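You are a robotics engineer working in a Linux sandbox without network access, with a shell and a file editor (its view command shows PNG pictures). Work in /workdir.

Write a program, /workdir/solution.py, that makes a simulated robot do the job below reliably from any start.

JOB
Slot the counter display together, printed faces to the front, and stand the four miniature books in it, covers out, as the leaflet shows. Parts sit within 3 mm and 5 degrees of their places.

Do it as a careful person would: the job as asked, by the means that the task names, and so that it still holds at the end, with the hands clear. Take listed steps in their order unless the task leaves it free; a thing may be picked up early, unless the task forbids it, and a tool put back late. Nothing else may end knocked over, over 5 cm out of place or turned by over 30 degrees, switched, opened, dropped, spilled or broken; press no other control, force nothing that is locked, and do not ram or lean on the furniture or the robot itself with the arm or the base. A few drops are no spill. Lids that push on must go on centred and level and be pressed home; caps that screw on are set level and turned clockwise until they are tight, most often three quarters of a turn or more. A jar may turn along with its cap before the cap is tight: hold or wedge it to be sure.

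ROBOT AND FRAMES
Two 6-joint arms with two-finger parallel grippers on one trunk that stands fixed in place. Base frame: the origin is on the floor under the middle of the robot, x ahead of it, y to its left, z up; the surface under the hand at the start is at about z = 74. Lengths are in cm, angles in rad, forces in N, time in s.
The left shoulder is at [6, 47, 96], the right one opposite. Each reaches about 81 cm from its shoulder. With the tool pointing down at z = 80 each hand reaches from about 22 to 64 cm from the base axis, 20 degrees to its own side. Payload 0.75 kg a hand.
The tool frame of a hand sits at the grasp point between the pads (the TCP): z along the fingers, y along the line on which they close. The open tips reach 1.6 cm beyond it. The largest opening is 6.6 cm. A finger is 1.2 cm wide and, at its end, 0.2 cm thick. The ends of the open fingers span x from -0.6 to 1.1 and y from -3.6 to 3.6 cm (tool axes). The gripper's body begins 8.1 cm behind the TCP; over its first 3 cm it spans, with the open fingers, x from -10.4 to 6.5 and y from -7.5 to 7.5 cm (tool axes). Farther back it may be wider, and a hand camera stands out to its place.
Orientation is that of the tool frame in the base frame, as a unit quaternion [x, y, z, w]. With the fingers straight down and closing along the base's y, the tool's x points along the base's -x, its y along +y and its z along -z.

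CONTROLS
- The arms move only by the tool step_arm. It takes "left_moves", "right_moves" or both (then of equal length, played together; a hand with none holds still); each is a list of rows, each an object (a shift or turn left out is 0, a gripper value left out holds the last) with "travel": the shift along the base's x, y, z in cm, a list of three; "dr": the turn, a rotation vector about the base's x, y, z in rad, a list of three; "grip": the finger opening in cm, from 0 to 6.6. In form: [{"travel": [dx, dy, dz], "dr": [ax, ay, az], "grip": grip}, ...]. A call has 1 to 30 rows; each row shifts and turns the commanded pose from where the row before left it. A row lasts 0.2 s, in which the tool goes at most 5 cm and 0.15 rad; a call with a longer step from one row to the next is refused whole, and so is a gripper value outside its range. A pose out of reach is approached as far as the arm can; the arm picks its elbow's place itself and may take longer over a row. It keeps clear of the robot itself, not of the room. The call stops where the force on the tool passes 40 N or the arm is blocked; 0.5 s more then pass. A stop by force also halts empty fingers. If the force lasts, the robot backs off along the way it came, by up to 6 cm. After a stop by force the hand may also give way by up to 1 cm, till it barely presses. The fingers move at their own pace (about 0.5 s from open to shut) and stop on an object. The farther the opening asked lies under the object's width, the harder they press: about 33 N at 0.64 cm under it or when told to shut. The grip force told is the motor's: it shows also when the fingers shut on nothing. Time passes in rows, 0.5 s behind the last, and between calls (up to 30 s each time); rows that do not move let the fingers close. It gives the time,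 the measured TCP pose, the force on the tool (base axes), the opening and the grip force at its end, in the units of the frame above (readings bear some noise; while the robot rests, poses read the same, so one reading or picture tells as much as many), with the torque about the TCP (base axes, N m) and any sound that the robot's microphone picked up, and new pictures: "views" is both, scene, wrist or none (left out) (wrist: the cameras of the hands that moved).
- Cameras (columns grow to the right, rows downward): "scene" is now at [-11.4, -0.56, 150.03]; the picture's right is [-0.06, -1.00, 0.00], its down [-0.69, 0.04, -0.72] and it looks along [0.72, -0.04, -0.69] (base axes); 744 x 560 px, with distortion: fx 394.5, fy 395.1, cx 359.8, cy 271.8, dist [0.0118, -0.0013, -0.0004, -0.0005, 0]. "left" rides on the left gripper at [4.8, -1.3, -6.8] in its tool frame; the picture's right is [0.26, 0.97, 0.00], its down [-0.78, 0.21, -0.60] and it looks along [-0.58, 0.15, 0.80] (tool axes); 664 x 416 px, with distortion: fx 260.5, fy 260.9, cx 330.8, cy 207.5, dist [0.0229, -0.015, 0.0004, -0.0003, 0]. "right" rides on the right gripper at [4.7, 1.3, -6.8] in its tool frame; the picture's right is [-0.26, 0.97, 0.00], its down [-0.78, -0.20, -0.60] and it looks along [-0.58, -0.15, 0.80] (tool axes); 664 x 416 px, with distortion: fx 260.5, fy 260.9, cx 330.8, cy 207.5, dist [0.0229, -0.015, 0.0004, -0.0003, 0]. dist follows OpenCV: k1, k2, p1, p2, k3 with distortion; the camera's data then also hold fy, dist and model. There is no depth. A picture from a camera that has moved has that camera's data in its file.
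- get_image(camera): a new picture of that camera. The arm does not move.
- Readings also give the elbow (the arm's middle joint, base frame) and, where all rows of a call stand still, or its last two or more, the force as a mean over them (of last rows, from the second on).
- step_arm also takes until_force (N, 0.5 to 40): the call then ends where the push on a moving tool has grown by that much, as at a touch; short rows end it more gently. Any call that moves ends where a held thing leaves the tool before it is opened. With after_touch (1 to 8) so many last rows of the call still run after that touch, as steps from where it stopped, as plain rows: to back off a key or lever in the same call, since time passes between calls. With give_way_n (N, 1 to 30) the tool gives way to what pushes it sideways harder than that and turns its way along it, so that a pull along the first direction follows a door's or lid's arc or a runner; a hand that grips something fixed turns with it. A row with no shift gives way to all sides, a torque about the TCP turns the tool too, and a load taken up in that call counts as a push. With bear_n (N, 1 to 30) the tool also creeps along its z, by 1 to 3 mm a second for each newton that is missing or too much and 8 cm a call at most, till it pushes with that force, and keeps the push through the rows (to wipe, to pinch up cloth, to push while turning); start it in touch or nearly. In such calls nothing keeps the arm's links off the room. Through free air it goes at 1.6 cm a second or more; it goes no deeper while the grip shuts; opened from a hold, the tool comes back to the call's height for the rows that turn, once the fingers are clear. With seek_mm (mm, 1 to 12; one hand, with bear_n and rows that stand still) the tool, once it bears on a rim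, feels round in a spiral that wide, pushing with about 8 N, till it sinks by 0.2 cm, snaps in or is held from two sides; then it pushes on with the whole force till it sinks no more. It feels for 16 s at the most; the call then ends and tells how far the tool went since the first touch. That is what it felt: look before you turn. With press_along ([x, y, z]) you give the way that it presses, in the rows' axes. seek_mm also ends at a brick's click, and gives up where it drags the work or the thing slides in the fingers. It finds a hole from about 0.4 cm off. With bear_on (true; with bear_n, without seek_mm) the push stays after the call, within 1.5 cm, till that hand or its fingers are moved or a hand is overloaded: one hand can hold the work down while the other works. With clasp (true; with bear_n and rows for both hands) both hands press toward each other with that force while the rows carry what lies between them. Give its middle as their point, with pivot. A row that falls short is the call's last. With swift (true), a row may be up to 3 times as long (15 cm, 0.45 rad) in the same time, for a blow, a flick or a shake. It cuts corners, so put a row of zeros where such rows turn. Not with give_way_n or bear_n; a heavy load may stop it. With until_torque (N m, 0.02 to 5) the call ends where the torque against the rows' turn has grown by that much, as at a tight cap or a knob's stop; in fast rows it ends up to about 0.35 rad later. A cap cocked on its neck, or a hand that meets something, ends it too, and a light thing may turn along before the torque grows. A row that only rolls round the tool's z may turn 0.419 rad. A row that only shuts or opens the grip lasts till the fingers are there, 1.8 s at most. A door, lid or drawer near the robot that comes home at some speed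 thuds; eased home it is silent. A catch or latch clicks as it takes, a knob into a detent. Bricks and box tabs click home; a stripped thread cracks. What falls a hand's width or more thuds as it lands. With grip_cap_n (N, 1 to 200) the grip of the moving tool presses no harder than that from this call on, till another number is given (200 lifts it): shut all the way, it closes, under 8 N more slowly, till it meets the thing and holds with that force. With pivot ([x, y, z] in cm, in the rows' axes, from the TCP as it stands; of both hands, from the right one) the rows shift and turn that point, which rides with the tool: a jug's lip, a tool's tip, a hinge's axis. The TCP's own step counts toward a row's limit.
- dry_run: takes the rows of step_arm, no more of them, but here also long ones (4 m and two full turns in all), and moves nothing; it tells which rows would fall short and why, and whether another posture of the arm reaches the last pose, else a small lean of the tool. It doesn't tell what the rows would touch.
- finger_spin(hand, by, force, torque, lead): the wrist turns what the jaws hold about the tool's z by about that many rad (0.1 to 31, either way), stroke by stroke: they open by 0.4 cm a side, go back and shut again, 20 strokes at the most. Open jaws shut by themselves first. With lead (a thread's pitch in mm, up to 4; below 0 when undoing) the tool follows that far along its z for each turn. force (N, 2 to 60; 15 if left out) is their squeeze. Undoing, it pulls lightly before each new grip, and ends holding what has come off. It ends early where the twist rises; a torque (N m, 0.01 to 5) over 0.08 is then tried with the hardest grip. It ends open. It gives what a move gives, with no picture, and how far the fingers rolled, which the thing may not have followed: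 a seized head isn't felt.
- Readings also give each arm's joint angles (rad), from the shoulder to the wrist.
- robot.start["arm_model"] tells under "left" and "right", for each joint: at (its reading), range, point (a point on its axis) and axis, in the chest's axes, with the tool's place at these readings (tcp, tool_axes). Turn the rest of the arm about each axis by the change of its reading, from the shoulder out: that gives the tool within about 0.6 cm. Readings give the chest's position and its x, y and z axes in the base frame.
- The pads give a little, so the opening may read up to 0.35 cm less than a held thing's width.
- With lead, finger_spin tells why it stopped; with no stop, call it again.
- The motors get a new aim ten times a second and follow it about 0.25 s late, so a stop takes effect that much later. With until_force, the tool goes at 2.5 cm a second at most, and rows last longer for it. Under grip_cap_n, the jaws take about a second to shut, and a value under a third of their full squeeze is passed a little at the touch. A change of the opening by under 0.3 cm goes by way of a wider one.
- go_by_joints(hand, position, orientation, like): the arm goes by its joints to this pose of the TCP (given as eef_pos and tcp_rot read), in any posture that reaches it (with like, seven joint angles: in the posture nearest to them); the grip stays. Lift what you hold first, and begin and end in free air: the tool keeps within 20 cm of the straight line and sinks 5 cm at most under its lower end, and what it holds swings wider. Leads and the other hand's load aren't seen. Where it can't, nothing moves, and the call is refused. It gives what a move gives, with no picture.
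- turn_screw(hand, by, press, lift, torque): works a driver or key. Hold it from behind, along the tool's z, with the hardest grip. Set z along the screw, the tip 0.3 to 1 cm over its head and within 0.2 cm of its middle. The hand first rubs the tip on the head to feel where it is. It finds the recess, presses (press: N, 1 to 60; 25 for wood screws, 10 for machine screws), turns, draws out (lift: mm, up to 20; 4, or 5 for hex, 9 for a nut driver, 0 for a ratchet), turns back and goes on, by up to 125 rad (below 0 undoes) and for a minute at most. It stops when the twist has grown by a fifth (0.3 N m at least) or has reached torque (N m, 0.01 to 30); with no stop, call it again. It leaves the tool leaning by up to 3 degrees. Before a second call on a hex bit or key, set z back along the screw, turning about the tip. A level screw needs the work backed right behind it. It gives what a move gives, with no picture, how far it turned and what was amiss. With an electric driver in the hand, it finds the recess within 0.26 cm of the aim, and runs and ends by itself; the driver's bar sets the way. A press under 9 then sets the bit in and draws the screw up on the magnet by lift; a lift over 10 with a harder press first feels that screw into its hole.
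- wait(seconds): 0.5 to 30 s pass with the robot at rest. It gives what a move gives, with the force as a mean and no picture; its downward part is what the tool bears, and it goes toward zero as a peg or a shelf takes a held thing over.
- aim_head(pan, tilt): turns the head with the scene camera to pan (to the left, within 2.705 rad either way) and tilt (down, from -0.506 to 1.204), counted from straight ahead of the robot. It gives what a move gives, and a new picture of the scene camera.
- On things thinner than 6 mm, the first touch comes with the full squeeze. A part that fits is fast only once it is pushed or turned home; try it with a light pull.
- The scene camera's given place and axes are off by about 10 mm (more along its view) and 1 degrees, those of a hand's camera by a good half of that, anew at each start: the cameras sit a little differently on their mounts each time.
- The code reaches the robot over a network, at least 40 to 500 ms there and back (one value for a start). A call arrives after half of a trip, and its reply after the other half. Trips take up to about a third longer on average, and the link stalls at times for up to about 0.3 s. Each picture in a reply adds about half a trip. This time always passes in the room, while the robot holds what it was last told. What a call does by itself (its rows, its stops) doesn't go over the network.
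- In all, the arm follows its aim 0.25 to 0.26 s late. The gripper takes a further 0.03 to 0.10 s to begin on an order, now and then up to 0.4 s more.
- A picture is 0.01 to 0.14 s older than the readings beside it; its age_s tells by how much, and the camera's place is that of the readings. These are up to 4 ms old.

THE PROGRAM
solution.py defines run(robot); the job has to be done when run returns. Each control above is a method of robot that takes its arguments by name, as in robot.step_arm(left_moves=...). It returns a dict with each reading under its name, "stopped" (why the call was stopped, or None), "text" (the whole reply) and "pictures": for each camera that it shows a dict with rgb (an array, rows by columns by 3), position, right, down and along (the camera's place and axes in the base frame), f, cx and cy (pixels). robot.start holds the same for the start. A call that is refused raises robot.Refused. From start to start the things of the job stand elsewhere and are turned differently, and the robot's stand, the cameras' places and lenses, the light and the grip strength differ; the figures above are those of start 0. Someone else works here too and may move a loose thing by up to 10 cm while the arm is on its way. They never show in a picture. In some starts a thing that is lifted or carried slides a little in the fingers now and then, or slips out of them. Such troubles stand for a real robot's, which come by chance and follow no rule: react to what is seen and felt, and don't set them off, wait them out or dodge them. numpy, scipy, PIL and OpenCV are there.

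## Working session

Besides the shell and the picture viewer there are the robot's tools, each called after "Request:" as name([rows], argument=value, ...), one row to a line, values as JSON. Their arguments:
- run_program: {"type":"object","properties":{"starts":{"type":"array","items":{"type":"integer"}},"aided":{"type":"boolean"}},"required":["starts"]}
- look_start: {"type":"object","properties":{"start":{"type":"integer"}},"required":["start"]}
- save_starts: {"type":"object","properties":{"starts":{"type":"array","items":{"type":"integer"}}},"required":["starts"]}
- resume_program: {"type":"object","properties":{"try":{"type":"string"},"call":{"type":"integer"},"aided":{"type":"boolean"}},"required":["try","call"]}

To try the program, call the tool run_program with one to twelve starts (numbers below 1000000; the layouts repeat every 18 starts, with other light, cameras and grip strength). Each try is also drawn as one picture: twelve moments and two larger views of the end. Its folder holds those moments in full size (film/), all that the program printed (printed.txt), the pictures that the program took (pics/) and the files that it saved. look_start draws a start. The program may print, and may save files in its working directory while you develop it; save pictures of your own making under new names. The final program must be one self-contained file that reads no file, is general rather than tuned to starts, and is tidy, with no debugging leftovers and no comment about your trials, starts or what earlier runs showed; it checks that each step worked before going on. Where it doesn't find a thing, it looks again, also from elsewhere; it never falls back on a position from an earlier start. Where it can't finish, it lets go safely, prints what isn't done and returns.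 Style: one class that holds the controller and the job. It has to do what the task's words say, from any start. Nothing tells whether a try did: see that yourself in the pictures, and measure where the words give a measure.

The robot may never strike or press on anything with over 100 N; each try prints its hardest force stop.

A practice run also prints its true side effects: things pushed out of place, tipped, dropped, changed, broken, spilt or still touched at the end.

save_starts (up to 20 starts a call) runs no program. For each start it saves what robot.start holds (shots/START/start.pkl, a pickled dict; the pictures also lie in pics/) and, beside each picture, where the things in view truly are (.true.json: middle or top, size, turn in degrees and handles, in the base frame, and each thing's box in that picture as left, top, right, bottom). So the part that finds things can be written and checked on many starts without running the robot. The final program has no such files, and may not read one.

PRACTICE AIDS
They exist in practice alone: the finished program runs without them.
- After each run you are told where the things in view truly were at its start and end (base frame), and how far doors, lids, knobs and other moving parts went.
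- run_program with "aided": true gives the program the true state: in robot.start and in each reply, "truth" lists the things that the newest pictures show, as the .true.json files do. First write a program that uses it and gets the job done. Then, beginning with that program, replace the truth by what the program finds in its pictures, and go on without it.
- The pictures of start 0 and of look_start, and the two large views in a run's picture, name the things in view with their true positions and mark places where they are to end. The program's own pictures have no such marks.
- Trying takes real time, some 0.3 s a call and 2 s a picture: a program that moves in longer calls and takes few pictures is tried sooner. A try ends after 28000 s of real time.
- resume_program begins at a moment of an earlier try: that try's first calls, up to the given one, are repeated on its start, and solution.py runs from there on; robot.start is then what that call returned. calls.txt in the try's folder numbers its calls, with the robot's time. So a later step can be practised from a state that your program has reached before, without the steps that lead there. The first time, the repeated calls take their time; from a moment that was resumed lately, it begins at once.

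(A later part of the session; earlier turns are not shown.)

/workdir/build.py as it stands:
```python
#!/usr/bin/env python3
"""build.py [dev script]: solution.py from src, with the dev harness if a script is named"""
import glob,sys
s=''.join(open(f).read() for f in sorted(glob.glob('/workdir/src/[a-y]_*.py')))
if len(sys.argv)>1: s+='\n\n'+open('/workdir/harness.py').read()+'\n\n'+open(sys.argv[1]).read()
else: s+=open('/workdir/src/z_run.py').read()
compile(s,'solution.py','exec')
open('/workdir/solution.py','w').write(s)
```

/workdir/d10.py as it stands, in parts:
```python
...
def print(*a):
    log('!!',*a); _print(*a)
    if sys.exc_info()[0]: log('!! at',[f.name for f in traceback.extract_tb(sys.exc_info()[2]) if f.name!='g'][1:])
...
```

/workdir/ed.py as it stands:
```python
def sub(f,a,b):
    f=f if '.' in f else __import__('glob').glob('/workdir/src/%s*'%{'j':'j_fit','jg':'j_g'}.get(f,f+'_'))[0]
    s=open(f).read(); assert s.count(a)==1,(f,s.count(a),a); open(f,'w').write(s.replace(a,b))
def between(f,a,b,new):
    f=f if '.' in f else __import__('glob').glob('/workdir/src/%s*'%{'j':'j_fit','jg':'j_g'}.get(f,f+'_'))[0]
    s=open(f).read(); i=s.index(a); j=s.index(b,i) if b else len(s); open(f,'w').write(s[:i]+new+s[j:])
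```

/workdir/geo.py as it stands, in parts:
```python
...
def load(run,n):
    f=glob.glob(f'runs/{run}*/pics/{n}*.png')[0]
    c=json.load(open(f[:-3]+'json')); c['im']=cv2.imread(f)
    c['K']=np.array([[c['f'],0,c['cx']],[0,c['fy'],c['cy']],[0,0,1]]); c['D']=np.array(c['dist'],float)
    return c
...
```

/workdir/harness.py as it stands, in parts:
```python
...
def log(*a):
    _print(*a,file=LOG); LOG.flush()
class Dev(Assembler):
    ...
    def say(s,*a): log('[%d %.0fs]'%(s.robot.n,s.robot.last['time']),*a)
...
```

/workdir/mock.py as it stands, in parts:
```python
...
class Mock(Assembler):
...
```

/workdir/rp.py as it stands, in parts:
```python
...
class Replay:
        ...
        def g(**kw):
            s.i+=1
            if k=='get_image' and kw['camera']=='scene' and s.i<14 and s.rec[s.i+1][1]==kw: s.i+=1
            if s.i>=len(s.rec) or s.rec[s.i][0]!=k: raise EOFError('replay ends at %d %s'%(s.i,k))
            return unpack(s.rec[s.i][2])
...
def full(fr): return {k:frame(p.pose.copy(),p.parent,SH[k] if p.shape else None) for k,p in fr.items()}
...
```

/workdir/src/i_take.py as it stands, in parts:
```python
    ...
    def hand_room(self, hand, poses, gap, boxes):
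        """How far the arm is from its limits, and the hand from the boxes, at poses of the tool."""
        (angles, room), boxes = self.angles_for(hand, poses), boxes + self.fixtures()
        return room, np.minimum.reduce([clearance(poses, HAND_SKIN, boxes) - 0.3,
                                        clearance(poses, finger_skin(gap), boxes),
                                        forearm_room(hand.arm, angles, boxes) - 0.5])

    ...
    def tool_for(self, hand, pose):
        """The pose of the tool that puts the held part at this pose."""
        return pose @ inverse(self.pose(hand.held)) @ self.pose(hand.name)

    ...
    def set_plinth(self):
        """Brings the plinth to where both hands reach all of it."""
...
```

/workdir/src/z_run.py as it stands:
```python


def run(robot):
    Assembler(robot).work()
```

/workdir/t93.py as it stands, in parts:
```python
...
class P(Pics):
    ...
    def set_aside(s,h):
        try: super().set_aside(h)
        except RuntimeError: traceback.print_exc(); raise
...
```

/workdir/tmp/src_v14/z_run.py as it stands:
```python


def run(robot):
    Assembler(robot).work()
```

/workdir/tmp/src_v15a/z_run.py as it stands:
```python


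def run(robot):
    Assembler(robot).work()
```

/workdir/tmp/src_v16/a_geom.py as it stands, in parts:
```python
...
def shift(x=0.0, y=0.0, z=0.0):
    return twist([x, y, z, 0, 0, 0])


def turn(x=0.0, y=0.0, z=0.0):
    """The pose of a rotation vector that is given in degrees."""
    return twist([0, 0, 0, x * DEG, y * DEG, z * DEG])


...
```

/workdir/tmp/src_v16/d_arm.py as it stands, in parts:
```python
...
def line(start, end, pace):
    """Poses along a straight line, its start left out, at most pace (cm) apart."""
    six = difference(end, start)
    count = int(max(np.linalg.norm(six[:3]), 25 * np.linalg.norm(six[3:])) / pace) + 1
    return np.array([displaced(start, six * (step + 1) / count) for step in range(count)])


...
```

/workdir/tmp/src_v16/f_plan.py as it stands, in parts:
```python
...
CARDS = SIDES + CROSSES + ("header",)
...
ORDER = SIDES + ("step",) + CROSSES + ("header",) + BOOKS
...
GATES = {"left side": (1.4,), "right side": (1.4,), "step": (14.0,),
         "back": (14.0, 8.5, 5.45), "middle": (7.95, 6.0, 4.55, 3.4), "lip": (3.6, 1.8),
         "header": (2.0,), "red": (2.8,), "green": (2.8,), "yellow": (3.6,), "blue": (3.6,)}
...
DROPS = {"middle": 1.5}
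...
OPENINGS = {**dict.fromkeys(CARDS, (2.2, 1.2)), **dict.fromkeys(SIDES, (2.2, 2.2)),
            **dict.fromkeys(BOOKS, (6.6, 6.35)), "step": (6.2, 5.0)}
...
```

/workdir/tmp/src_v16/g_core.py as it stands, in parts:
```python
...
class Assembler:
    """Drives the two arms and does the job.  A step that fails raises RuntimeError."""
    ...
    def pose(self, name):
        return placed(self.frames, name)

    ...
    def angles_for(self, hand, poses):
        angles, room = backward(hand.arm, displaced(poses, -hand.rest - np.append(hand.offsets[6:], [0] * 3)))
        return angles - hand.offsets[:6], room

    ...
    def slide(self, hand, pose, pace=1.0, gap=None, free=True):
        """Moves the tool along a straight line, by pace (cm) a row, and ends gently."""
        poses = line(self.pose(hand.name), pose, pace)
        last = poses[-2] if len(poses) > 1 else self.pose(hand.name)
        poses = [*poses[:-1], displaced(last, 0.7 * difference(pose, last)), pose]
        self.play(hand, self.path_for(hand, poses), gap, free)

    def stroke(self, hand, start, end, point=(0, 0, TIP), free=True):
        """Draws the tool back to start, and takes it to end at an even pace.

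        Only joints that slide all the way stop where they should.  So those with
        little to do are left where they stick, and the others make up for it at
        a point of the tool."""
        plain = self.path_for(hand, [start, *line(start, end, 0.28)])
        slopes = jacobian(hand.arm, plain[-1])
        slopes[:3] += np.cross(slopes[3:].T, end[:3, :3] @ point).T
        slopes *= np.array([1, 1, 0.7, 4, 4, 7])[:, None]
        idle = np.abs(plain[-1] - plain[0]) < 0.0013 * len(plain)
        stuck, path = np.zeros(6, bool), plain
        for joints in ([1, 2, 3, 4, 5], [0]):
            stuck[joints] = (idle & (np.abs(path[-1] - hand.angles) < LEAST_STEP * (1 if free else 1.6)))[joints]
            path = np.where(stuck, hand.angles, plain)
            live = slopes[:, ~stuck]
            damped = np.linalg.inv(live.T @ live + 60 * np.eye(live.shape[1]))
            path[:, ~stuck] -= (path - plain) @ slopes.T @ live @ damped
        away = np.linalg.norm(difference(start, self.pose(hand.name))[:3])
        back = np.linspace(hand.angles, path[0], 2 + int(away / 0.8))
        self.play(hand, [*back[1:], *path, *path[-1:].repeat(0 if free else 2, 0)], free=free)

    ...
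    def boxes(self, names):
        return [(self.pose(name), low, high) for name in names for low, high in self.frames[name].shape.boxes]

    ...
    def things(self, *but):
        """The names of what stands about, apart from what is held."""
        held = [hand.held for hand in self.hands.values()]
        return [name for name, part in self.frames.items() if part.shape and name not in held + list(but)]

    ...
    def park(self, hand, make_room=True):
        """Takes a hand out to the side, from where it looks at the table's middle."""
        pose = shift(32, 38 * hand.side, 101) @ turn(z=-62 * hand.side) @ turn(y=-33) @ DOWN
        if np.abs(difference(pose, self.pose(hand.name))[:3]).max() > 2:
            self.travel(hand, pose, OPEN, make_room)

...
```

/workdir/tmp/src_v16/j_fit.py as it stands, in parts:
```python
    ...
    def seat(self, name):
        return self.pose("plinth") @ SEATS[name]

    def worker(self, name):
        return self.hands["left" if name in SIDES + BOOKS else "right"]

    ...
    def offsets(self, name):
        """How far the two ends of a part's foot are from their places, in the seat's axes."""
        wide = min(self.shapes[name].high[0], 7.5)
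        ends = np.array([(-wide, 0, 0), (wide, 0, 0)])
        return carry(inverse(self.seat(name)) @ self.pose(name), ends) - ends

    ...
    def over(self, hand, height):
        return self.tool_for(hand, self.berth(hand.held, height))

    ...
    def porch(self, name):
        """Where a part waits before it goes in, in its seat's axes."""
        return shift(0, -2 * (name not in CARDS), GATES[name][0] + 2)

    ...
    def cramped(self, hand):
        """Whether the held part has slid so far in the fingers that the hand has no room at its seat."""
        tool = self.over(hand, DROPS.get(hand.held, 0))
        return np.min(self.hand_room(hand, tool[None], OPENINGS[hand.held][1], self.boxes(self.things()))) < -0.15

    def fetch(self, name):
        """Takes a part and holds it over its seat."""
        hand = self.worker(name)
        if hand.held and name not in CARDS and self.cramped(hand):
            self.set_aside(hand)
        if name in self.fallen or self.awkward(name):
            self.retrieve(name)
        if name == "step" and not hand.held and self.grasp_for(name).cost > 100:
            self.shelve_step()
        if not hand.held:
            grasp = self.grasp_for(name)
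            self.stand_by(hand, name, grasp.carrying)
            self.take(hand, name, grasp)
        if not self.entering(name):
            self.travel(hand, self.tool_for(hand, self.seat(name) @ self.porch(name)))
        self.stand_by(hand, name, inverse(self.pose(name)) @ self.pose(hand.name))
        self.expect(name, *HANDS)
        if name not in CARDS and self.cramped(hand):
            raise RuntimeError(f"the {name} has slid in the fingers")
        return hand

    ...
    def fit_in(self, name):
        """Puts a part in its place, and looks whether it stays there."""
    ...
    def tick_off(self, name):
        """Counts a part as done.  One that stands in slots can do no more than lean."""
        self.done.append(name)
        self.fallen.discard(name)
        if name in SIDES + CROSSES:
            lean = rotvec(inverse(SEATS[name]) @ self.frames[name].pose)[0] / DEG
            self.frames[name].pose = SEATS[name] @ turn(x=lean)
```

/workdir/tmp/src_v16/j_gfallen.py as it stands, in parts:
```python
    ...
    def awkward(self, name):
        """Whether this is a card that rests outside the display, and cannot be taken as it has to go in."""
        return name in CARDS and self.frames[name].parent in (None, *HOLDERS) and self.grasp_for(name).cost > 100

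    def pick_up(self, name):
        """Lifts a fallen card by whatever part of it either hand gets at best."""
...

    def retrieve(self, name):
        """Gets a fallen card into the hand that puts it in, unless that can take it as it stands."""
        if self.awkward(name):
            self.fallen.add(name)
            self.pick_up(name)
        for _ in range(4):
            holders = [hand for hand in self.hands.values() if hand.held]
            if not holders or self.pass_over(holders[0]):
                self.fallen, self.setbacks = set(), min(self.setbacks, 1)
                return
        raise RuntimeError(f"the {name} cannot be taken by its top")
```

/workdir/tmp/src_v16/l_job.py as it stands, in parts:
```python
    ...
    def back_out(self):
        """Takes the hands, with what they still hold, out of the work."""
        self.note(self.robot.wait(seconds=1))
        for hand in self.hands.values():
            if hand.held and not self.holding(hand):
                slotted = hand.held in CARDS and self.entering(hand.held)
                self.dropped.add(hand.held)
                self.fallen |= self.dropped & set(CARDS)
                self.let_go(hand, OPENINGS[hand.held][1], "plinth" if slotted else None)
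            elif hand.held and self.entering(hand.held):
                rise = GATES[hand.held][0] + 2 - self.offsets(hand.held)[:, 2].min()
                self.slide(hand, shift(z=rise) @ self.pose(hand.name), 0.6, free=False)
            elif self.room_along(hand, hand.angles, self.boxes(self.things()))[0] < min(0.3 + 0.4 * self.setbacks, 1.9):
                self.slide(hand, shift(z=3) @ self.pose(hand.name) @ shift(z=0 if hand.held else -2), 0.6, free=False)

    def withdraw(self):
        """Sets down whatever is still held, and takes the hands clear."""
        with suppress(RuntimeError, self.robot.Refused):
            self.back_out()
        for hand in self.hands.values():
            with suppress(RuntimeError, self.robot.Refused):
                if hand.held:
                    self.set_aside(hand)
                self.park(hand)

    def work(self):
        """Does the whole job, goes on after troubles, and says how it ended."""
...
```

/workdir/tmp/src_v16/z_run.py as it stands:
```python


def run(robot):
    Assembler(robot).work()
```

```bash
cd /workdir; cat > t94.py <<'E'
from mock import *
import collections
R=collections.defaultdict(list)
for D in sorted(glob.glob('/workdir/runs/03[1248]_*')+glob.glob('/workdir/runs/040_*')):
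    run=D.split('/')[-1]; m=Mock(int(run.split('start')[1])%18); best={}
    for f in sorted(glob.glob(D+'/fit_*.pkl')):
        try: d=pickle.load(open(f,'rb'))
        except Exception: continue
        n=d['names'][0]
        if n not in CARDS: continue
        h=m.worker(n)
        if d['after'][n].parent!=h.hold: continue
        m.frames=full(d['after'])
        for k in m.hands.values(): k.held=None
        h.held=n
        o=m.offsets(n)
        if np.abs(o[:,:2]).max()>5 or o[:,2].min()>GATES[n][0]+4: continue
        t=np.array([m.over(h,z) for z in (DROPS.get(n,0),GATES[n][0]+2)])
        room,clear=m.hand_room(h,t,OPENINGS[n][1],m.boxes(m.things()))
        best.setdefault(n,[]).append((room.min(),clear[0]))
    for n,v in best.items(): R[n].append((*np.min(v,0).round(2),run[:3]+'/'+run[9:]))
for n,v in R.items():
    print(n,len(v),'room',[(float(a),c) for a,b,c in sorted(v)[:4]],'clear',[(float(b),c) for a,b,c in sorted(v,key=lambda e:e[1])[:4]])
E
time python3 t94.py; cat harness.py | head -150
```

```text
left side 31 room [(0.56, '032/147'), (1.78, '032/146'), (1.91, '031/132'), (2.09, '040/160')] clear [(3.5, '031/124'), (3.5, '031/125'), (3.5, '031/126'), (3.5, '031/127')]
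right side 28 room [(1.62, '031/130'), (2.88, '031/135'), (2.92, '040/189'), (3.02, '031/124')] clear [(3.5, '031/124'), (3.5, '031/125'), (3.5, '031/126'), (3.5, '031/127')]
back 27 room [(-0.07, '032/145'), (1.74, '032/137'), (2.18, '031/129'), (2.53, '032/147')] clear [(0.98, '040/160'), (1.5, '032/145'), (1.83, '031/127'), (2.07, '040/189')]
middle 27 room [(2.92, '032/146'), (2.99, '040/160'), (3.04, '032/142'), (3.18, '040/194')] clear [(0.63, '032/136'), (0.68, '031/134'), (0.69, '031/127'), (0.71, '032/139')]
lip 27 room [(3.88, '031/134'), (4.16, '040/194'), (4.22, '032/137'), (4.29, '032/136')] clear [(0.08, '032/145'), (0.11, '032/147'), (0.18, '031/127'), (0.18, '031/133')]
header 27 room [(2.59, '032/144'), (2.9, '032/140'), (3.04, '031/128'), (3.19, '040/194')] clear [(3.5, '031/124'), (3.5, '031/125'), (3.5, '031/126'), (3.5, '031/127')]
import sys, pickle, glob, time, copy, os, traceback
np.set_printoptions(precision=2, suppress=True, linewidth=200)
NAMES={'display plinth':'plinth','front lip':'lip','middle panel':'middle','back panel':'back','card step':'step','header sign':'header','side panel holder':'side holder','cross panel holder':'cross holder'}
def untwist(pose): return np.concatenate([pose[:3, 3], rotvec(pose)])
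REC=open('rec.pkl','wb')
def pack(r):
    r=dict(r); r['pictures']={c:dict(p,rgb=cv2.imencode('.png',p['rgb'])[1]) for c,p in (r.get('pictures') or {}).items()}
    return r
class Tap:
    def __init__(s,robot): s.r=robot; s.start=robot.start; s.Refused=robot.Refused; s.n=0; s.last=robot.start; s.truth=[]; pickle.dump(('start',{},pack(robot.start)),REC)
    def __getattr__(s,k):
        f=getattr(s.r,k)
        def g(**kw):
            r=f(**kw); s.n+=1
            if 'left_joint angles' in r: s.last=r
            else: s.pic=r
            pickle.dump((k,kw,pack(r)),REC); REC.flush()
            if r.get('truth'): s.truth=r['truth']
            return r
        return g
LOG=open('log.txt','w'); _print=print
def log(*a):
    _print(*a,file=LOG); LOG.flush()
class Dev(Assembler):
    def __init__(s,robot):
        s.shots=0
        tap=Tap(robot)
        if robot.start['time']>0:
            ang=np.array(robot.start['left_joint angles']+robot.start['right_joint angles'])
            near=[f for f in glob.glob('/workdir/runs/*/ck_*.pkl') if abs(float(f.split('_')[-1][:-4])/robot.start['time']-1)<.05]
            f=min(near,key=lambda f:np.abs(pickle.load(open(f,'rb'))['_ang']-ang).max()); d=pickle.load(open(f,'rb'))
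            print('resumed',f)
            s.__dict__.update(d); s.robot=tap; tap.n=d['_n']; s.shapes=make_shapes()
            for k,p in s.frames.items():
                if p.shape: p.shape=s.shapes[k]
            s.note(robot.start)
        else: super().__init__(tap)
    def say(s,*a): log('[%d %.0fs]'%(s.robot.n,s.robot.last['time']),*a)
    def lite(s): return {k:frame(p.pose.copy(),p.parent,bool(p.shape)) for k,p in s.frames.items()}
    def checkpoint(s,tag):
        d={k:v for k,v in s.__dict__.items() if k not in('robot','shapes')}
        d['frames']=s.lite(); d['_n']=s.robot.n; d['_ang']=s.robot.last['left_joint angles']+s.robot.last['right_joint angles']
        pickle.dump(d,open('ck_%03d_%s_%.1f.pkl'%(s.robot.n,tag.replace(' ','-'),s.robot.last['time']),'wb'))
        s.say('== checkpoint',tag)
    def truth_of(s,name):
        c=[t for t in s.robot.truth if NAMES.get(t['name'],t['name'].split()[0])==name or (name in SIDES and t['name']=='side panel')]
        if not c: return None
        mid=s.pose(name)@shift(z=s.shapes[name].high[2]/2)
        return min(c,key=lambda t:np.linalg.norm(t['centre']-mid[:3,3]))
    def error(s,name,ref=None):
        t=s.truth_of(name)
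        if not t: return '-'
        mid=s.pose(name)@shift(z=s.shapes[name].high[2]/2)
        e=mid[:3,3]-t['centre']; a=wrap(yaw_of(mid)-t['yaw']-(90 if name in SIDES+BOOKS else 0))
        return '%s %.1f'%(e,a)
    def look(s,*c):
        views=super().look(*c)
        for v in views: v.call=s.robot.n
        return views
    def refit(s,views,names,*a,**k):
        before=s.lite(); t=time.time()
        r=super().refit(views,names,*a,**k)
        s.shots+=1
        s.say('  fit#%d'%s.shots,'+'.join(v.camera.split()[0] for v in views),' '.join('%s %d/%.2f'%(n,r.count[n],r.share[n]) for i,n in enumerate(names) if i==0 or r.count[n]>=25 and r.share[n]<.5),
              'moved',untwist(inverse(placed(before,names[0]))@s.pose(names[0]))*[1,1,1,1/DEG,1/DEG,1/DEG],'err',s.error(names[0]),'%.1fs'%(time.time()-t))
        V=[]
        for v in views:
            d={k:x for k,x in v.__dict__.items() if k not in('colours','maps','rgb','hidden','changed')}
            d['png']=cv2.imencode('.png',v.rgb.astype('u1'))[1]; d['hid']=cv2.imencode('.png',v.hidden)[1]; V.append(d)
        pickle.dump(dict(views=V,before=before,after=s.lite(),names=names,args=(a,k),truth=s.robot.truth),open('fit_%03d.pkl'%s.shots,'wb'))
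        return r
    def stock(s):
        for n in s.things(): s.say('   ',n,s.pose(n)[:3,3],round(yaw_of(s.pose(n))),'err',s.error(n),s.votes.get(n,''))
    def stroke(s,hand,start,end,point=(0,0,TIP),free=True):
        super().stroke(hand,start,end,point,free)
        ax=s.seat(hand.held) if hand.held else end
        d=(carry(s.pose(hand.name),point)-carry(end,point))@ax[:3,:3]
        s.say('   stroke' if free else '   THRUST',hand.name[0],'miss',d,'rot',(rotvec(s.pose(hand.name)[:3,:3]@end[:3,:3].T)@ax[:3,:3]/DEG).round(1))
    def set_gap(s,hand,gap):
        super().set_gap(hand,gap); s.say('  gap',hand.name,gap,'->',hand.gap)
    def take(s,hand,name,g):
        s.say('TAKE',name,'cost %.1f tilt %.0f'%(g.cost,np.arccos(-(s.pose(name)@g.taking)[2,2])/DEG),'across %.1f'%s.span(name,g.taking)[0],'up',s.pose(name)[2,:3]); super().take(hand,name,g)
    def drag(s,path):
        s.say('DRAG',s.pose('plinth')[:2,3],round(yaw_of(s.pose('plinth'))),'to',path[-1][:2,3]); super().drag(path)
    def true_offset(s,name):
        t,p=s.truth_of(name),s.truth_of('plinth')
        if not t or not p: return '-'
        P=shift(*p['centre'])@turn(z=p['yaw'])@shift(z=-1)
        c=carry(inverse(P@SEATS[name]),t['centre'])-[0,0,s.shapes[name].high[2]/2]
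        return '%s yaw %.0f tilt %s'%(c,wrap(t['yaw']+(90 if name in SIDES+BOOKS else 0)-yaw_of(P@SEATS[name])),t['tilt'])
    def report(s,name,tag):
        o=inverse(s.seat(name))@s.pose(name); h=s.shapes[name].high[2]/2
        s.say(tag,name,'ends',*s.offsets(name),'lean %.1f'%(rotvec(o)/DEG)[0],'mid',carry(o,[0,0,h])-[0,0,h],'true',s.true_offset(name),'Fz',s.robot.last[s.worker(name).name+'_force'][2])
    def line_up(s,hand,*a):
        super().line_up(hand,*a); s.report(hand.held,' LINED')
    def slide(s,hand,pose,*a,**k):
        super().slide(hand,pose,*a,**k)
        if hand.held=="step" and s.entering("step"): s.say("   slid",*s.offsets("step"),"miss",difference(s.pose(hand.name),pose)*[1,1,1,57,57,57])
    def reckon_aim(s,hand,lag):
        a=hand.aim.copy(); super().reckon_aim(hand,lag)
        if np.abs(a-hand.aim).max()>.002: s.say("   reckon",hand.name,((hand.aim-a)*1000).round())
    def wiggle(s,hand,*a):
        super().wiggle(hand,*a); s.say('   wiggle',a[1],*(s.offsets(hand.held) if hand.held else ()))
    def push(s,hand,start,end,*a):
        r=super().push(hand,start,end,*a); s.report(hand.held,' PUSHED to %.2f'%end); return r
    def survey(s):
        if s.robot.start['time']==0:
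            super().survey(); s.stock()
    def set_plinth(s):
        super().set_plinth(); s.checkpoint('plinth')
    def take_stock(s):
        s.say('RECOVER'); super().take_stock(); s.stock()
    def check_facing(s,name):
        v=s.votes[name]; super().check_facing(name); (v==s.votes[name]).all() or s.say('  facing',name,v,s.votes[name],s.error(name),'up',s.pose(name)[2,:3])
    def put(s,hand,goal):
        s.say('PUT',hand.held,goal[:3,3],round(yaw_of(goal)),'up',goal[2,:3]); super().put(hand,goal)
    def fit_in(s,name):
        super().fit_in(name); s.report(name,'FREE fault %.2f'%s.fault(name)); s.checkpoint(name)
    def review(s):
        super().review()
        for n in BOOKS: s.report(n,'REVIEW fault %.2f'%s.fault(n))
    def withdraw(s):
        super().withdraw(); s.look('scene')
        for n in ORDER:
            if n in s.frames and s.frames[n].parent=='plinth': s.say('END',n,'fault %.2f'%s.fault(n),'true',s.true_offset(n))
real	0m23.764s
user	0m5.276s
sys	0m1.994s
```

```bash
cd /workdir; cat > tmp/edit17.py <<'E'
from ed import *
sub('j','''        """Whether the held part has slid so far in the fingers that the hand has no room at its seat."""
        tool = self.over(hand, DROPS.get(hand.held, 0))
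        return np.min(self.hand_room(hand, tool[None], OPENINGS[hand.held][1], self.boxes(self.things()))) < -0.15
''','''        """Whether the held part has slid so far in the fingers that the hand lacks the reach or room to seat it."""
        name = hand.held
        tools = np.array([self.over(hand, DROPS.get(name, 0)), self.tool_for(hand, self.seat(name) @ self.porch(name))])
        room, clear = self.hand_room(hand, tools, OPENINGS[name][1], self.boxes(self.things()))
        return room.min() < 0.1 or clear[0] < (-0.6 if name in CARDS else -0.15)
''')
sub('j','''        """Takes a part and holds it over its seat."""
        hand = self.worker(name)
        if hand.held and name not in CARDS and self.cramped(hand):
            self.set_aside(hand)
        if name in self.fallen or self.awkward(name):
            self.retrieve(name)
''','''        """Takes a part, anew if it has slid too far in the fingers, and holds it over its seat."""
        hand = self.worker(name)
        cramped = hand.held and self.cramped(hand)
        if cramped and name not in CARDS:
            self.set_aside(hand)
        elif cramped or name in self.fallen or self.awkward(name):
            self.retrieve(name, cramped)
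''')
sub('j','''        if name not in CARDS and self.cramped(hand):
''','''        if self.cramped(hand):
''')
sub('jg','''    def retrieve(self, name):
        """Gets a fallen card into the hand that puts it in, unless that can take it as it stands."""
        if self.awkward(name):
            self.fallen.add(name)
            self.pick_up(name)
''','''    def retrieve(self, name):
        """Gets a fallen or badly held card into the hand that puts it in, unless that can take it as it stands."""
        self.fallen.add(name)
        if self.awkward(name):
            self.pick_up(name)
''')
sub('j','self.retrieve(name, cramped)','self.retrieve(name)')
sub('g','''    def stroke(self, hand, start''','''    def retreat(self, hand, pose):
        """Moves the tool slowly toward a pose, as far as the arm reaches."""
        poses = line(self.pose(hand.name), pose, 0.6)
        poses = poses[np.minimum.accumulate(self.angles_for(hand, poses)[1]) > -0.1]
        if len(poses):
            self.slide(hand, poses[-1], 0.6, free=False)

    def stroke(self, hand, start''')
sub('l','self.slide(hand, shift(z=rise) @ self.pose(hand.name), 0.6, free=False)','self.retreat(hand, shift(z=rise) @ self.pose(hand.name))')
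sub('l','self.slide(hand, shift(z=3) @ self.pose(hand.name) @ shift(z=0 if hand.held else -2), 0.6, free=False)','self.retreat(hand, shift(z=3) @ self.pose(hand.name) @ shift(z=0 if hand.held else -2))')
sub('l','''        """Sets down whatever is still held, and takes the hands clear."""
        with suppress(RuntimeError, self.robot.Refused):
            self.back_out()
        for hand in self.hands.values():
''','''        """Sets down whatever is still held, and takes the hands clear.  Each hand has three tries."""
        with suppress(RuntimeError, self.robot.Refused):
            self.back_out()
        for hand in 3 * list(self.hands.values()):
''')
E
PYTHONPATH=. python3 tmp/edit17.py; cat > t95.py <<'E'
from mock import *
from multiprocessing import Pool
import traceback
class M(Mock):
    def expect(s,name,*c):
        super().expect(name,*c)
        h=s.worker(name)
        if name in CARDS and h.held==name and name not in s.swung:
            s.swung.add(name); keep=s.frames[h.hold].pose
            for by in (-14,14,-22,22,-30,30):
                s.frames[h.hold].pose=keep@shift(z=0.7)@turn(y=by)
                if s.cramped(h): s.out.append('SWING %d'%by); break
            else: s.frames[h.hold].pose=keep
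    def take_stock(s):
        for h in s.hands.values():
            if not h.held: s.park(h)
    def take(s,h,n,g): s.out.append('%s%s:%.0f'%(h.name[0].upper(),n[:2],g.cost)); Assembler.take(s,h,n,g)
def go(n):
    m=M(n); m.swung=set(); m.set_plinth(); m.out=[]
    for name in ORDER[:7]:
        for k in range(5):
            try:
                if k: m.back_out(); m.take_stock()
                m.fit_in(name); break
            except RuntimeError as e:
                m.setbacks+=1
                if 'slid' not in str(e): m.out.append('!!%s %s'%(e,[f.name for f in traceback.extract_tb(e.__traceback__)][1:]))
        else: m.out.append('FAILED'); break
        m.tick_off(name)
    print(n,' '.join(m.out),flush=True)
Pool(2).map(go,list(map(int,sys.argv[1:])) or range(18),1)
E
time OMP_NUM_THREADS=1 python3 t95.py
```

```text
0 Lle:1 SWING -22 Rle:0 Lle:2 Lri:1 SWING -14 Rri:0 Lri:1 Rst:1 Rba:1 SWING -30 Lba:1 Rba:1 Rmi:0 SWING 22 Lmi:0 Rmi:0 Rli:2 SWING 22 Lli:0 Rli:3 Rhe:0 SWING -14 Lhe:0 Rhe:0
1 Lle:1 SWING -14 Rle:0 Lle:1 Lri:1 SWING -22 Rri:0 Lri:1 Rst:2 Rba:6 SWING -22 Lba:0 Rba:1 Rmi:1 SWING 22 Lmi:0 Rmi:2 Rli:3 SWING -14 Lli:0 Rli:3 Rhe:1 SWING -14 Lhe:0 Rhe:1
2 Lle:1 SWING -14 Rle:0 Lle:1 Lri:1 SWING -14 Rri:0 Lri:1 Rst:1 Rba:1 SWING 22 Lba:0 Rba:1 Rmi:0 SWING 14 Lmi:0 Rmi:0 Rli:2 SWING 14 Lli:0 Rli:3 Rhe:0 SWING -22 Lhe:0 Rhe:1
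3 Lle:1 SWING -14 Rle:0 Lle:1 Lri:2 SWING -22 Rri:0 Lri:2 Rst:1 Rba:0 SWING 14 Lba:0 Rba:0 Rmi:0 SWING 30 Lmi:0 Rmi:1 Rli:2 SWING 30 Lli:0 Rli:4 Rhe:0 SWING -22 Lhe:0 Rhe:0
4 Lle:2 SWING -14 Rle:0 Lle:2 Lri:2 SWING -14 Rri:0 Lri:2 Rst:1 Rba:7 SWING -14 Lba:0 Rba:1 Rmi:0 SWING 22 Lmi:0 Rmi:0 Rli:2 SWING 22 Lli:0 Rli:3 Rhe:0 SWING -14 Lhe:0 Rhe:0
5 Lle:1 SWING -22 Rle:0 Lle:2 Lri:1 SWING -14 Rri:0 Lri:1 Rst:1 Rba:1 SWING 30 Lba:0 Rba:1 Rmi:0 SWING 22 Lmi:0 Rmi:0 Rli:2 SWING 22 Lli:0 Rli:3 Rhe:0 SWING -14 Lhe:0 Rhe:0
6 Lle:1 SWING -22 Rle:0 Lle:2 Lri:1 SWING -14 Rri:0 Lri:1 Rst:1 Rba:1 SWING -30 Lba:1 Rba:1 Rmi:0 SWING 22 Lmi:0 Rmi:0 Rli:2 SWING 22 Lli:0 Rli:3 Rhe:0 SWING -14 Lhe:0 Rhe:0
7 Lle:1 SWING -22 Rle:0 Lle:2 Lri:1 SWING -14 Rri:0 Lri:1 Rst:1 Rba:0 SWING 14 Lba:0 Rba:1 Rmi:0 SWING 22 Lmi:0 Rmi:0 Rli:2 SWING 22 Lli:0 Rli:3 Rhe:0 SWING -14 Lhe:0 Rhe:0
8 Lle:2 SWING 14 Rle:0 Lle:2 Lri:2 SWING 14 Rri:0 Lri:2 Rst:1 Rba:7 SWING 14 Lba:0 Rba:1 Rmi:0 SWING 22 Lmi:0 Rmi:0 Rli:2 SWING 14 Lli:0 Rli:2 Rhe:0 SWING -14 Lhe:0 Rhe:1
9 Lle:1 SWING -14 Rle:0 Lle:1 Lri:1 SWING -14 Rri:0 Lri:1 Rst:1 Rba:0 SWING 14 Lba:0 Rba:1 Rmi:0 SWING 14 Lmi:0 Rmi:0 Rli:2 SWING 22 Lli:0 Rli:3 Rhe:0 SWING -22 Lhe:0 Rhe:1
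10 Lle:1 SWING -22 Rle:0 Lle:2 Lri:1 SWING -14 Rri:0 Lri:1 Rst:2 Rba:6 SWING -22 Lba:0 Rba:1 Rmi:0 SWING 14 Lmi:0 Rmi:1 Rli:3 SWING -14 Lli:0 Rli:3 Rhe:1 SWING -22 Lhe:0 Rhe:1
11 Lle:2 SWING 14 Rle:0 Lle:2 Lri:1 SWING -14 Rri:0 Lri:2 Rst:1 Rba:2 SWING -14 Lba:0 Rba:1 Rmi:0 SWING 22 Lmi:0 Rmi:1 Rli:2 SWING 14 Lli:0 Rli:2 Rhe:0 SWING -14 Lhe:0 Rhe:1
12 Lle:1 SWING -22 Rle:0 Lle:2 Lri:1 SWING -14 Rri:0 Lri:1 Rst:1 Rba:3 SWING 30 Lba:0 Rba:1 Rmi:0 SWING 22 Lmi:0 Rmi:0 Rli:2 SWING 22 Lli:0 Rli:3 Rhe:0 SWING -14 Lhe:0 Rhe:0
13 Lle:0 SWING -22 Rle:0 Lle:1 Lri:0 SWING -22 Rri:0 Lri:2 Rst:3 Rba:1 SWING 14 Lba:0 Rba:1 Rmi:1 SWING 14 Lmi:0 Rmi:2 Rli:3 SWING -22 Lli:0 Rli:4 Rhe:1 SWING -14 Lhe:0 Rhe:1
14 Lle:1 SWING -22 Rle:0 Lle:1 Lri:0 SWING -14 Rri:0 Lri:1 Rst:3 Rba:2 SWING -22 Lba:0 Rba:1 Rmi:2 SWING 14 Lmi:0 Rmi:2 Rli:3 SWING 14 Lli:0 Rli:3 Rhe:1 SWING -22 Lhe:0 Rhe:1
15 Lle:1 SWING -22 Rle:0 Lle:2 Lri:1 SWING -14 Rri:0 Lri:1 Rst:1 Rba:0 SWING 14 Lba:0 Rba:1 Rmi:0 SWING 22 Lmi:0 Rmi:0 Rli:2 SWING 22 Lli:0 Rli:3 Rhe:0 SWING -14 Lhe:0 Rhe:0
16 Lle:1 SWING -14 Rle:0 Lle:1 Lri:1 SWING -14 Rri:0 Lri:1 Rst:1 Rba:1 SWING -30 Lba:1 Rba:1 Rmi:0 SWING 14 Lmi:0 Rmi:0 Rli:2 SWING 14 Lli:0 Rli:3 Rhe:0 SWING -22 Lhe:0 Rhe:1
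17 Lle:1 SWING -22 Rle:0 Lle:2 Lri:1 SWING -14 Rri:0 Lri:1 Rst:1 Rba:1 SWING -30 Lba:1 Rba:1 Rmi:0 SWING 22 Lmi:0 Rmi:0 Rli:2 SWING 22 Lli:0 Rli:3 Rhe:0 SWING -14 Lhe:0 Rhe:0
real	1m3.688s
user	2m4.588s
sys	0m0.148s
```

```bash
cd /workdir; cat > d11.py <<'E'
class Swing(Dev):
    passed=None
    def cramped(s,hand):
        s.passed=s.passed or set()
        r=super().cramped(hand)
        if r: s.say('CRAMPED',hand.held)
        return r or hand.held in CARDS and hand.held not in s.passed
    def retrieve(s,name):
        s.passed.add(name); super().retrieve(name)
    def next_book(s,w): raise KeyError('no books')
def print(*a):
    log('!!',*a); _print(*a)
    if sys.exc_info()[0]: log('!! at',[f.name for f in traceback.extract_tb(sys.exc_info()[2]) if f.name!='g'][1:])
def run(robot):
    m=Swing(robot)
    try: m.work()
    except KeyError: m.withdraw()
    except Exception as e: log(traceback.format_exc()); _print(repr(e))
E
./build.py d11.py
```

```text
(no output)
```

Request:
run_program(starts=[208,202,205,210], aided=true)

```text
start 208: the program ran to its end; ended at 1081 s after 683 calls; force stops 0; side effects: none; picture: runs/043_start208/film.png
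truly, at the start (base frame, cm): display plinth middle [46.4, 3.2, 75.0], turned -139.0 degrees; side panel middle [57.0, 32.1, 82.5], turned -84.0 degrees; side panel middle [57.8, 25.2, 82.5], turned -84.0 degrees; front lip middle [38.2, -25.5, 76.6], turned -83.0 degrees; middle panel middle [57.8, -23.2, 79.2], turned -83.0 degrees; back panel middle [63.6, -22.5, 83.3], turned -83.0 degrees; card step middle [45.1, -29.9, 77.8], turned -81.0 degrees; header sign middle [51.6, -23.9, 78.8], turned -83.0 degrees; red miniature book middle [47.5, 23.1, 78.9], turned -174.0 degrees; green miniature book middle [41.5, 33.4, 78.9], turned 72.0 degrees; yellow miniature book middle [47.3, 34.3, 78.9], turned -161.0 degrees; blue miniature book middle [41.0, 22.4, 78.9], turned -174.0 degrees; side panel holder middle [51.4, 28.3, 75.1], turned -84.0 degrees; cross panel holder middle [51.1, -24.0, 75.0], turned -83.0 degrees
truly, at the end (base frame, cm): display plinth middle [40.6, -1.6, 75.0], turned -148.0 degrees; side panel middle [34.3, -5.6, 82.3], turned -148.0 degrees; side panel middle [47.0, 2.4, 82.3], turned -148.0 degrees; front lip middle [38.2, 2.3, 77.8], turned -148.0 degrees; middle panel middle [40.2, -0.9, 80.4], turned -148.0 degrees; back panel middle [42.6, -4.8, 84.5], turned -148.0 degrees; card step middle [41.5, -2.9, 79.0], turned -148.0 degrees; header sign middle [42.7, -4.8, 95.0], turned -148.0 degrees; red miniature book middle [47.5, 23.1, 78.9], turned -174.0 degrees; green miniature book middle [41.5, 33.4, 78.9], turned 72.0 degrees; yellow miniature book middle [47.3, 34.3, 78.9], turned -161.0 degrees; blue miniature book middle [41.0, 22.4, 78.9], turned -174.0 degrees; side panel holder middle [51.4, 28.3, 75.1], turned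 -84.0 degrees; cross panel holder middle [51.1, -24.0, 75.0], turned -83.0 degrees
Trouble: the left side has slid in the fingers
Trouble: the right side has slid in the fingers
Trouble: the right arm was stopped: stopped in row 7 (right hand): the held thing left the tool; the commanded pose is now the measured one
Trouble: the back has slid in the fingers
Trouble: the middle has slid in the fingers
Trouble: the lip has slid in the fingers
Trouble: the header has slid in the fingers

start 202: the program ran to its end; ended at 997 s after 610 calls; force stops 0; side effects: none; picture: runs/043_start202/film.png
truly, at the start (base frame, cm): display plinth middle [46.2, -12.7, 75.0], turned 173.0 degrees; side panel middle [59.8, 14.6, 82.5], turned -100.0 degrees; side panel middle [58.6, 7.7, 82.5], turned -100.0 degrees; front lip middle [41.2, -39.8, 76.6], turned -77.0 degrees; middle panel middle [60.5, -35.4, 79.2], turned -77.0 degrees; back panel middle [66.1, -34.2, 83.3], turned -77.0 degrees; card step middle [43.9, -31.2, 77.8], turned 99.0 degrees; header sign middle [54.3, -36.8, 78.8], turned -77.0 degrees; red miniature book middle [48.1, 8.6, 78.9], turned 170.0 degrees; green miniature book middle [43.3, 18.9, 78.9], turned 170.0 degrees; yellow miniature book middle [49.7, 17.9, 78.9], turned 170.0 degrees; blue miniature book middle [41.2, 7.1, 78.9], turned 158.0 degrees; side panel holder middle [53.4, 12.5, 75.1], turned -100.0 degrees; cross panel holder middle [53.8, -36.9, 75.0], turned -77.0 degrees
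truly, at the end (base frame, cm): display plinth middle [41.9, -11.4, 75.0], turned -153.0 degrees; side panel middle [35.2, -14.8, 82.3], turned -153.0 degrees; side panel middle [48.6, -8.0, 82.3], turned -153.0 degrees; front lip middle [39.8, -7.2, 77.8], turned -153.0 degrees; middle panel middle [41.5, -10.7, 80.4], turned -153.0 degrees; back panel middle [43.5, -14.8, 84.5], turned -153.0 degrees; card step middle [42.6, -12.6, 79.0], turned -153.0 degrees; header sign middle [43.7, -14.7, 95.0], turned -153.0 degrees; red miniature book middle [48.1, 8.6, 78.9], turned 170.0 degrees; green miniature book middle [43.3, 18.9, 78.9], turned 170.0 degrees; yellow miniature book middle [49.7, 17.9, 78.9], turned 170.0 degrees; blue miniature book middle [41.2, 7.1, 78.9], turned 158.0 degrees; cross panel holder middle [53.8, -36.9, 75.0], turned -77.0 degrees; side panel holder middle [53.4, 12.5, 75.1], turned -100.0 degrees
Trouble: the left side has slid in the fingers
Trouble: the right side has slid in the fingers
Trouble: the back has slid in the fingers
Trouble: the middle has slid in the fingers
Trouble: the lip has slid in the fingers
Trouble: the header has slid in the fingers

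start 205: the program ran to its end; ended at 1133 s after 675 calls; force stops 0; side effects: none; picture: runs/043_start205/film.png
truly, at the start (base frame, cm): display plinth middle [49.1, -9.3, 75.0], turned -114.0 degrees; side panel middle [47.6, 22.1, 82.5], turned -93.0 degrees; side panel middle [47.3, 15.1, 82.5], turned -93.0 degrees; front lip middle [29.5, -38.8, 76.6], turned -80.0 degrees; middle panel middle [49.0, -35.4, 79.2], turned -80.0 degrees; back panel middle [54.7, -34.3, 83.3], turned -80.0 degrees; card step middle [32.2, -9.2, 77.0], turned -84.0 degrees; header sign middle [42.8, -36.5, 78.8], turned -80.0 degrees; red miniature book middle [36.7, 14.9, 78.9], turned 177.0 degrees; green miniature book middle [30.7, 24.6, 78.9], turned 177.0 degrees; yellow miniature book middle [37.2, 24.2, 78.9], turned 177.0 degrees; blue miniature book middle [30.2, 15.2, 78.9], turned 177.0 degrees; cross panel holder middle [42.3, -36.5, 75.0], turned -80.0 degrees; side panel holder middle [41.5, 19.3, 75.1], turned -93.0 degrees; counter display leaflet middle [72.7, -6.3, 87.3], turned -87.0 degrees
truly, at the end (base frame, cm): display plinth middle [36.5, -6.5, 75.0], turned -149.0 degrees; side panel middle [30.1, -10.4, 82.3], turned -149.0 degrees; side panel middle [43.0, -2.7, 82.3], turned -149.0 degrees; front lip middle [34.2, -2.6, 77.8], turned -149.0 degrees; middle panel middle [36.1, -5.8, 80.4], turned -149.0 degrees; back panel middle [38.5, -9.7, 84.5], turned -149.0 degrees; card step middle [37.3, -7.8, 79.0], turned 31.0 degrees; header sign middle [38.6, -9.7, 95.0], turned -149.0 degrees; red miniature book middle [36.7, 14.9, 78.9], turned 177.0 degrees; green miniature book middle [30.7, 24.6, 78.9],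 turned 177.0 degrees; yellow miniature book middle [37.2, 24.2, 78.9], turned 177.0 degrees; blue miniature book middle [30.2, 15.2, 78.9], turned 177.0 degrees; cross panel holder middle [42.2, -36.6, 75.0], turned -80.0 degrees; side panel holder middle [41.5, 19.3, 75.1], turned -93.0 degrees
Trouble: the left side has slid in the fingers
Trouble: the left side does not go home
Trouble: the right side has slid in the fingers
Trouble: the right hand finds no free way
Trouble: the back has slid in the fingers
Trouble: the middle has slid in the fingers
Trouble: the lip has slid in the fingers
Trouble: the header has slid in the fingers

start 210: the program ran to its end; ended at 1283 s after 768 calls; force stops 1, the hardest at 50 N; side effects: none; picture: runs/043_start210/film.png
truly, at the start (base frame, cm): display plinth middle [47.3, 0.0, 75.0], turned 40.0 degrees; side panel middle [53.9, 31.8, 82.5], turned -88.0 degrees; side panel middle [54.2, 24.8, 82.5], turned -88.0 degrees; front lip middle [34.5, -30.6, 76.6], turned -75.0 degrees; middle panel middle [53.6, -25.6, 79.2], turned -75.0 degrees; back panel middle [59.2, -24.1, 83.3], turned -75.0 degrees; card step middle [40.2, -27.5, 77.8], turned 98.0 degrees; header sign middle [47.5, -27.2, 78.8], turned -75.0 degrees; red miniature book middle [43.7, 23.6, 78.9], turned -178.0 degrees; green miniature book middle [35.3, 30.6, 78.9], turned -159.0 degrees; yellow miniature book middle [43.4, 33.0, 78.9], turned -178.0 degrees; blue miniature book middle [37.2, 23.3, 78.9], turned -178.0 degrees; cross panel holder middle [47.0, -27.3, 75.0], turned -75.0 degrees; side panel holder middle [48.1, 28.4, 75.1], turned -88.0 degrees
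truly, at the end (base frame, cm): display plinth middle [36.1, -6.7, 75.0], turned -151.0 degrees; side panel middle [29.5, -10.4, 82.3], turned -151.0 degrees; side panel middle [42.6, -3.1, 82.3], turned -151.0 degrees; front lip middle [33.9, -2.7, 77.8], turned -151.0 degrees; middle panel middle [35.7, -6.0, 80.4], turned -151.0 degrees; back panel middle [37.9, -10.1, 84.5], turned -151.0 degrees; card step middle [36.9, -8.1, 79.0], turned -151.0 degrees; header sign middle [37.9, -10.1, 95.0], turned -151.0 degrees; red miniature book middle [43.7, 23.6, 78.9], turned -178.0 degrees; green miniature book middle [35.3, 30.6, 78.9], turned -159.0 degrees; yellow miniature book middle [43.4, 33.0, 78.9], turned -178.0 degrees; blue miniature book middle [37.2, 23.3, 78.9], turned -178.0 degrees; cross panel holder middle [47.0, -27.3, 75.0], turned -75.0 degrees; side panel holder middle [48.1, 28.4, 75.1], turned -88.0 degrees
Trouble: the plinth is not where it was
Trouble: the plinth is not where it was
Trouble: the right arm was stopped: stopped in row 6 (right hand): the force on the tool passed its limit at 50 N (the readings are from after the stop); the commanded pose is now the measured one
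Trouble: the left side has slid in the fingers
Trouble: the right side has slid in the fingers
Trouble: the right hand finds no free way
Trouble: the back has slid in the fingers
Trouble: the middle has slid in the fingers
Trouble: the back is no longer in its place
Trouble: the lip has slid in the fingers
Trouble: the header has slid in the fingers
```

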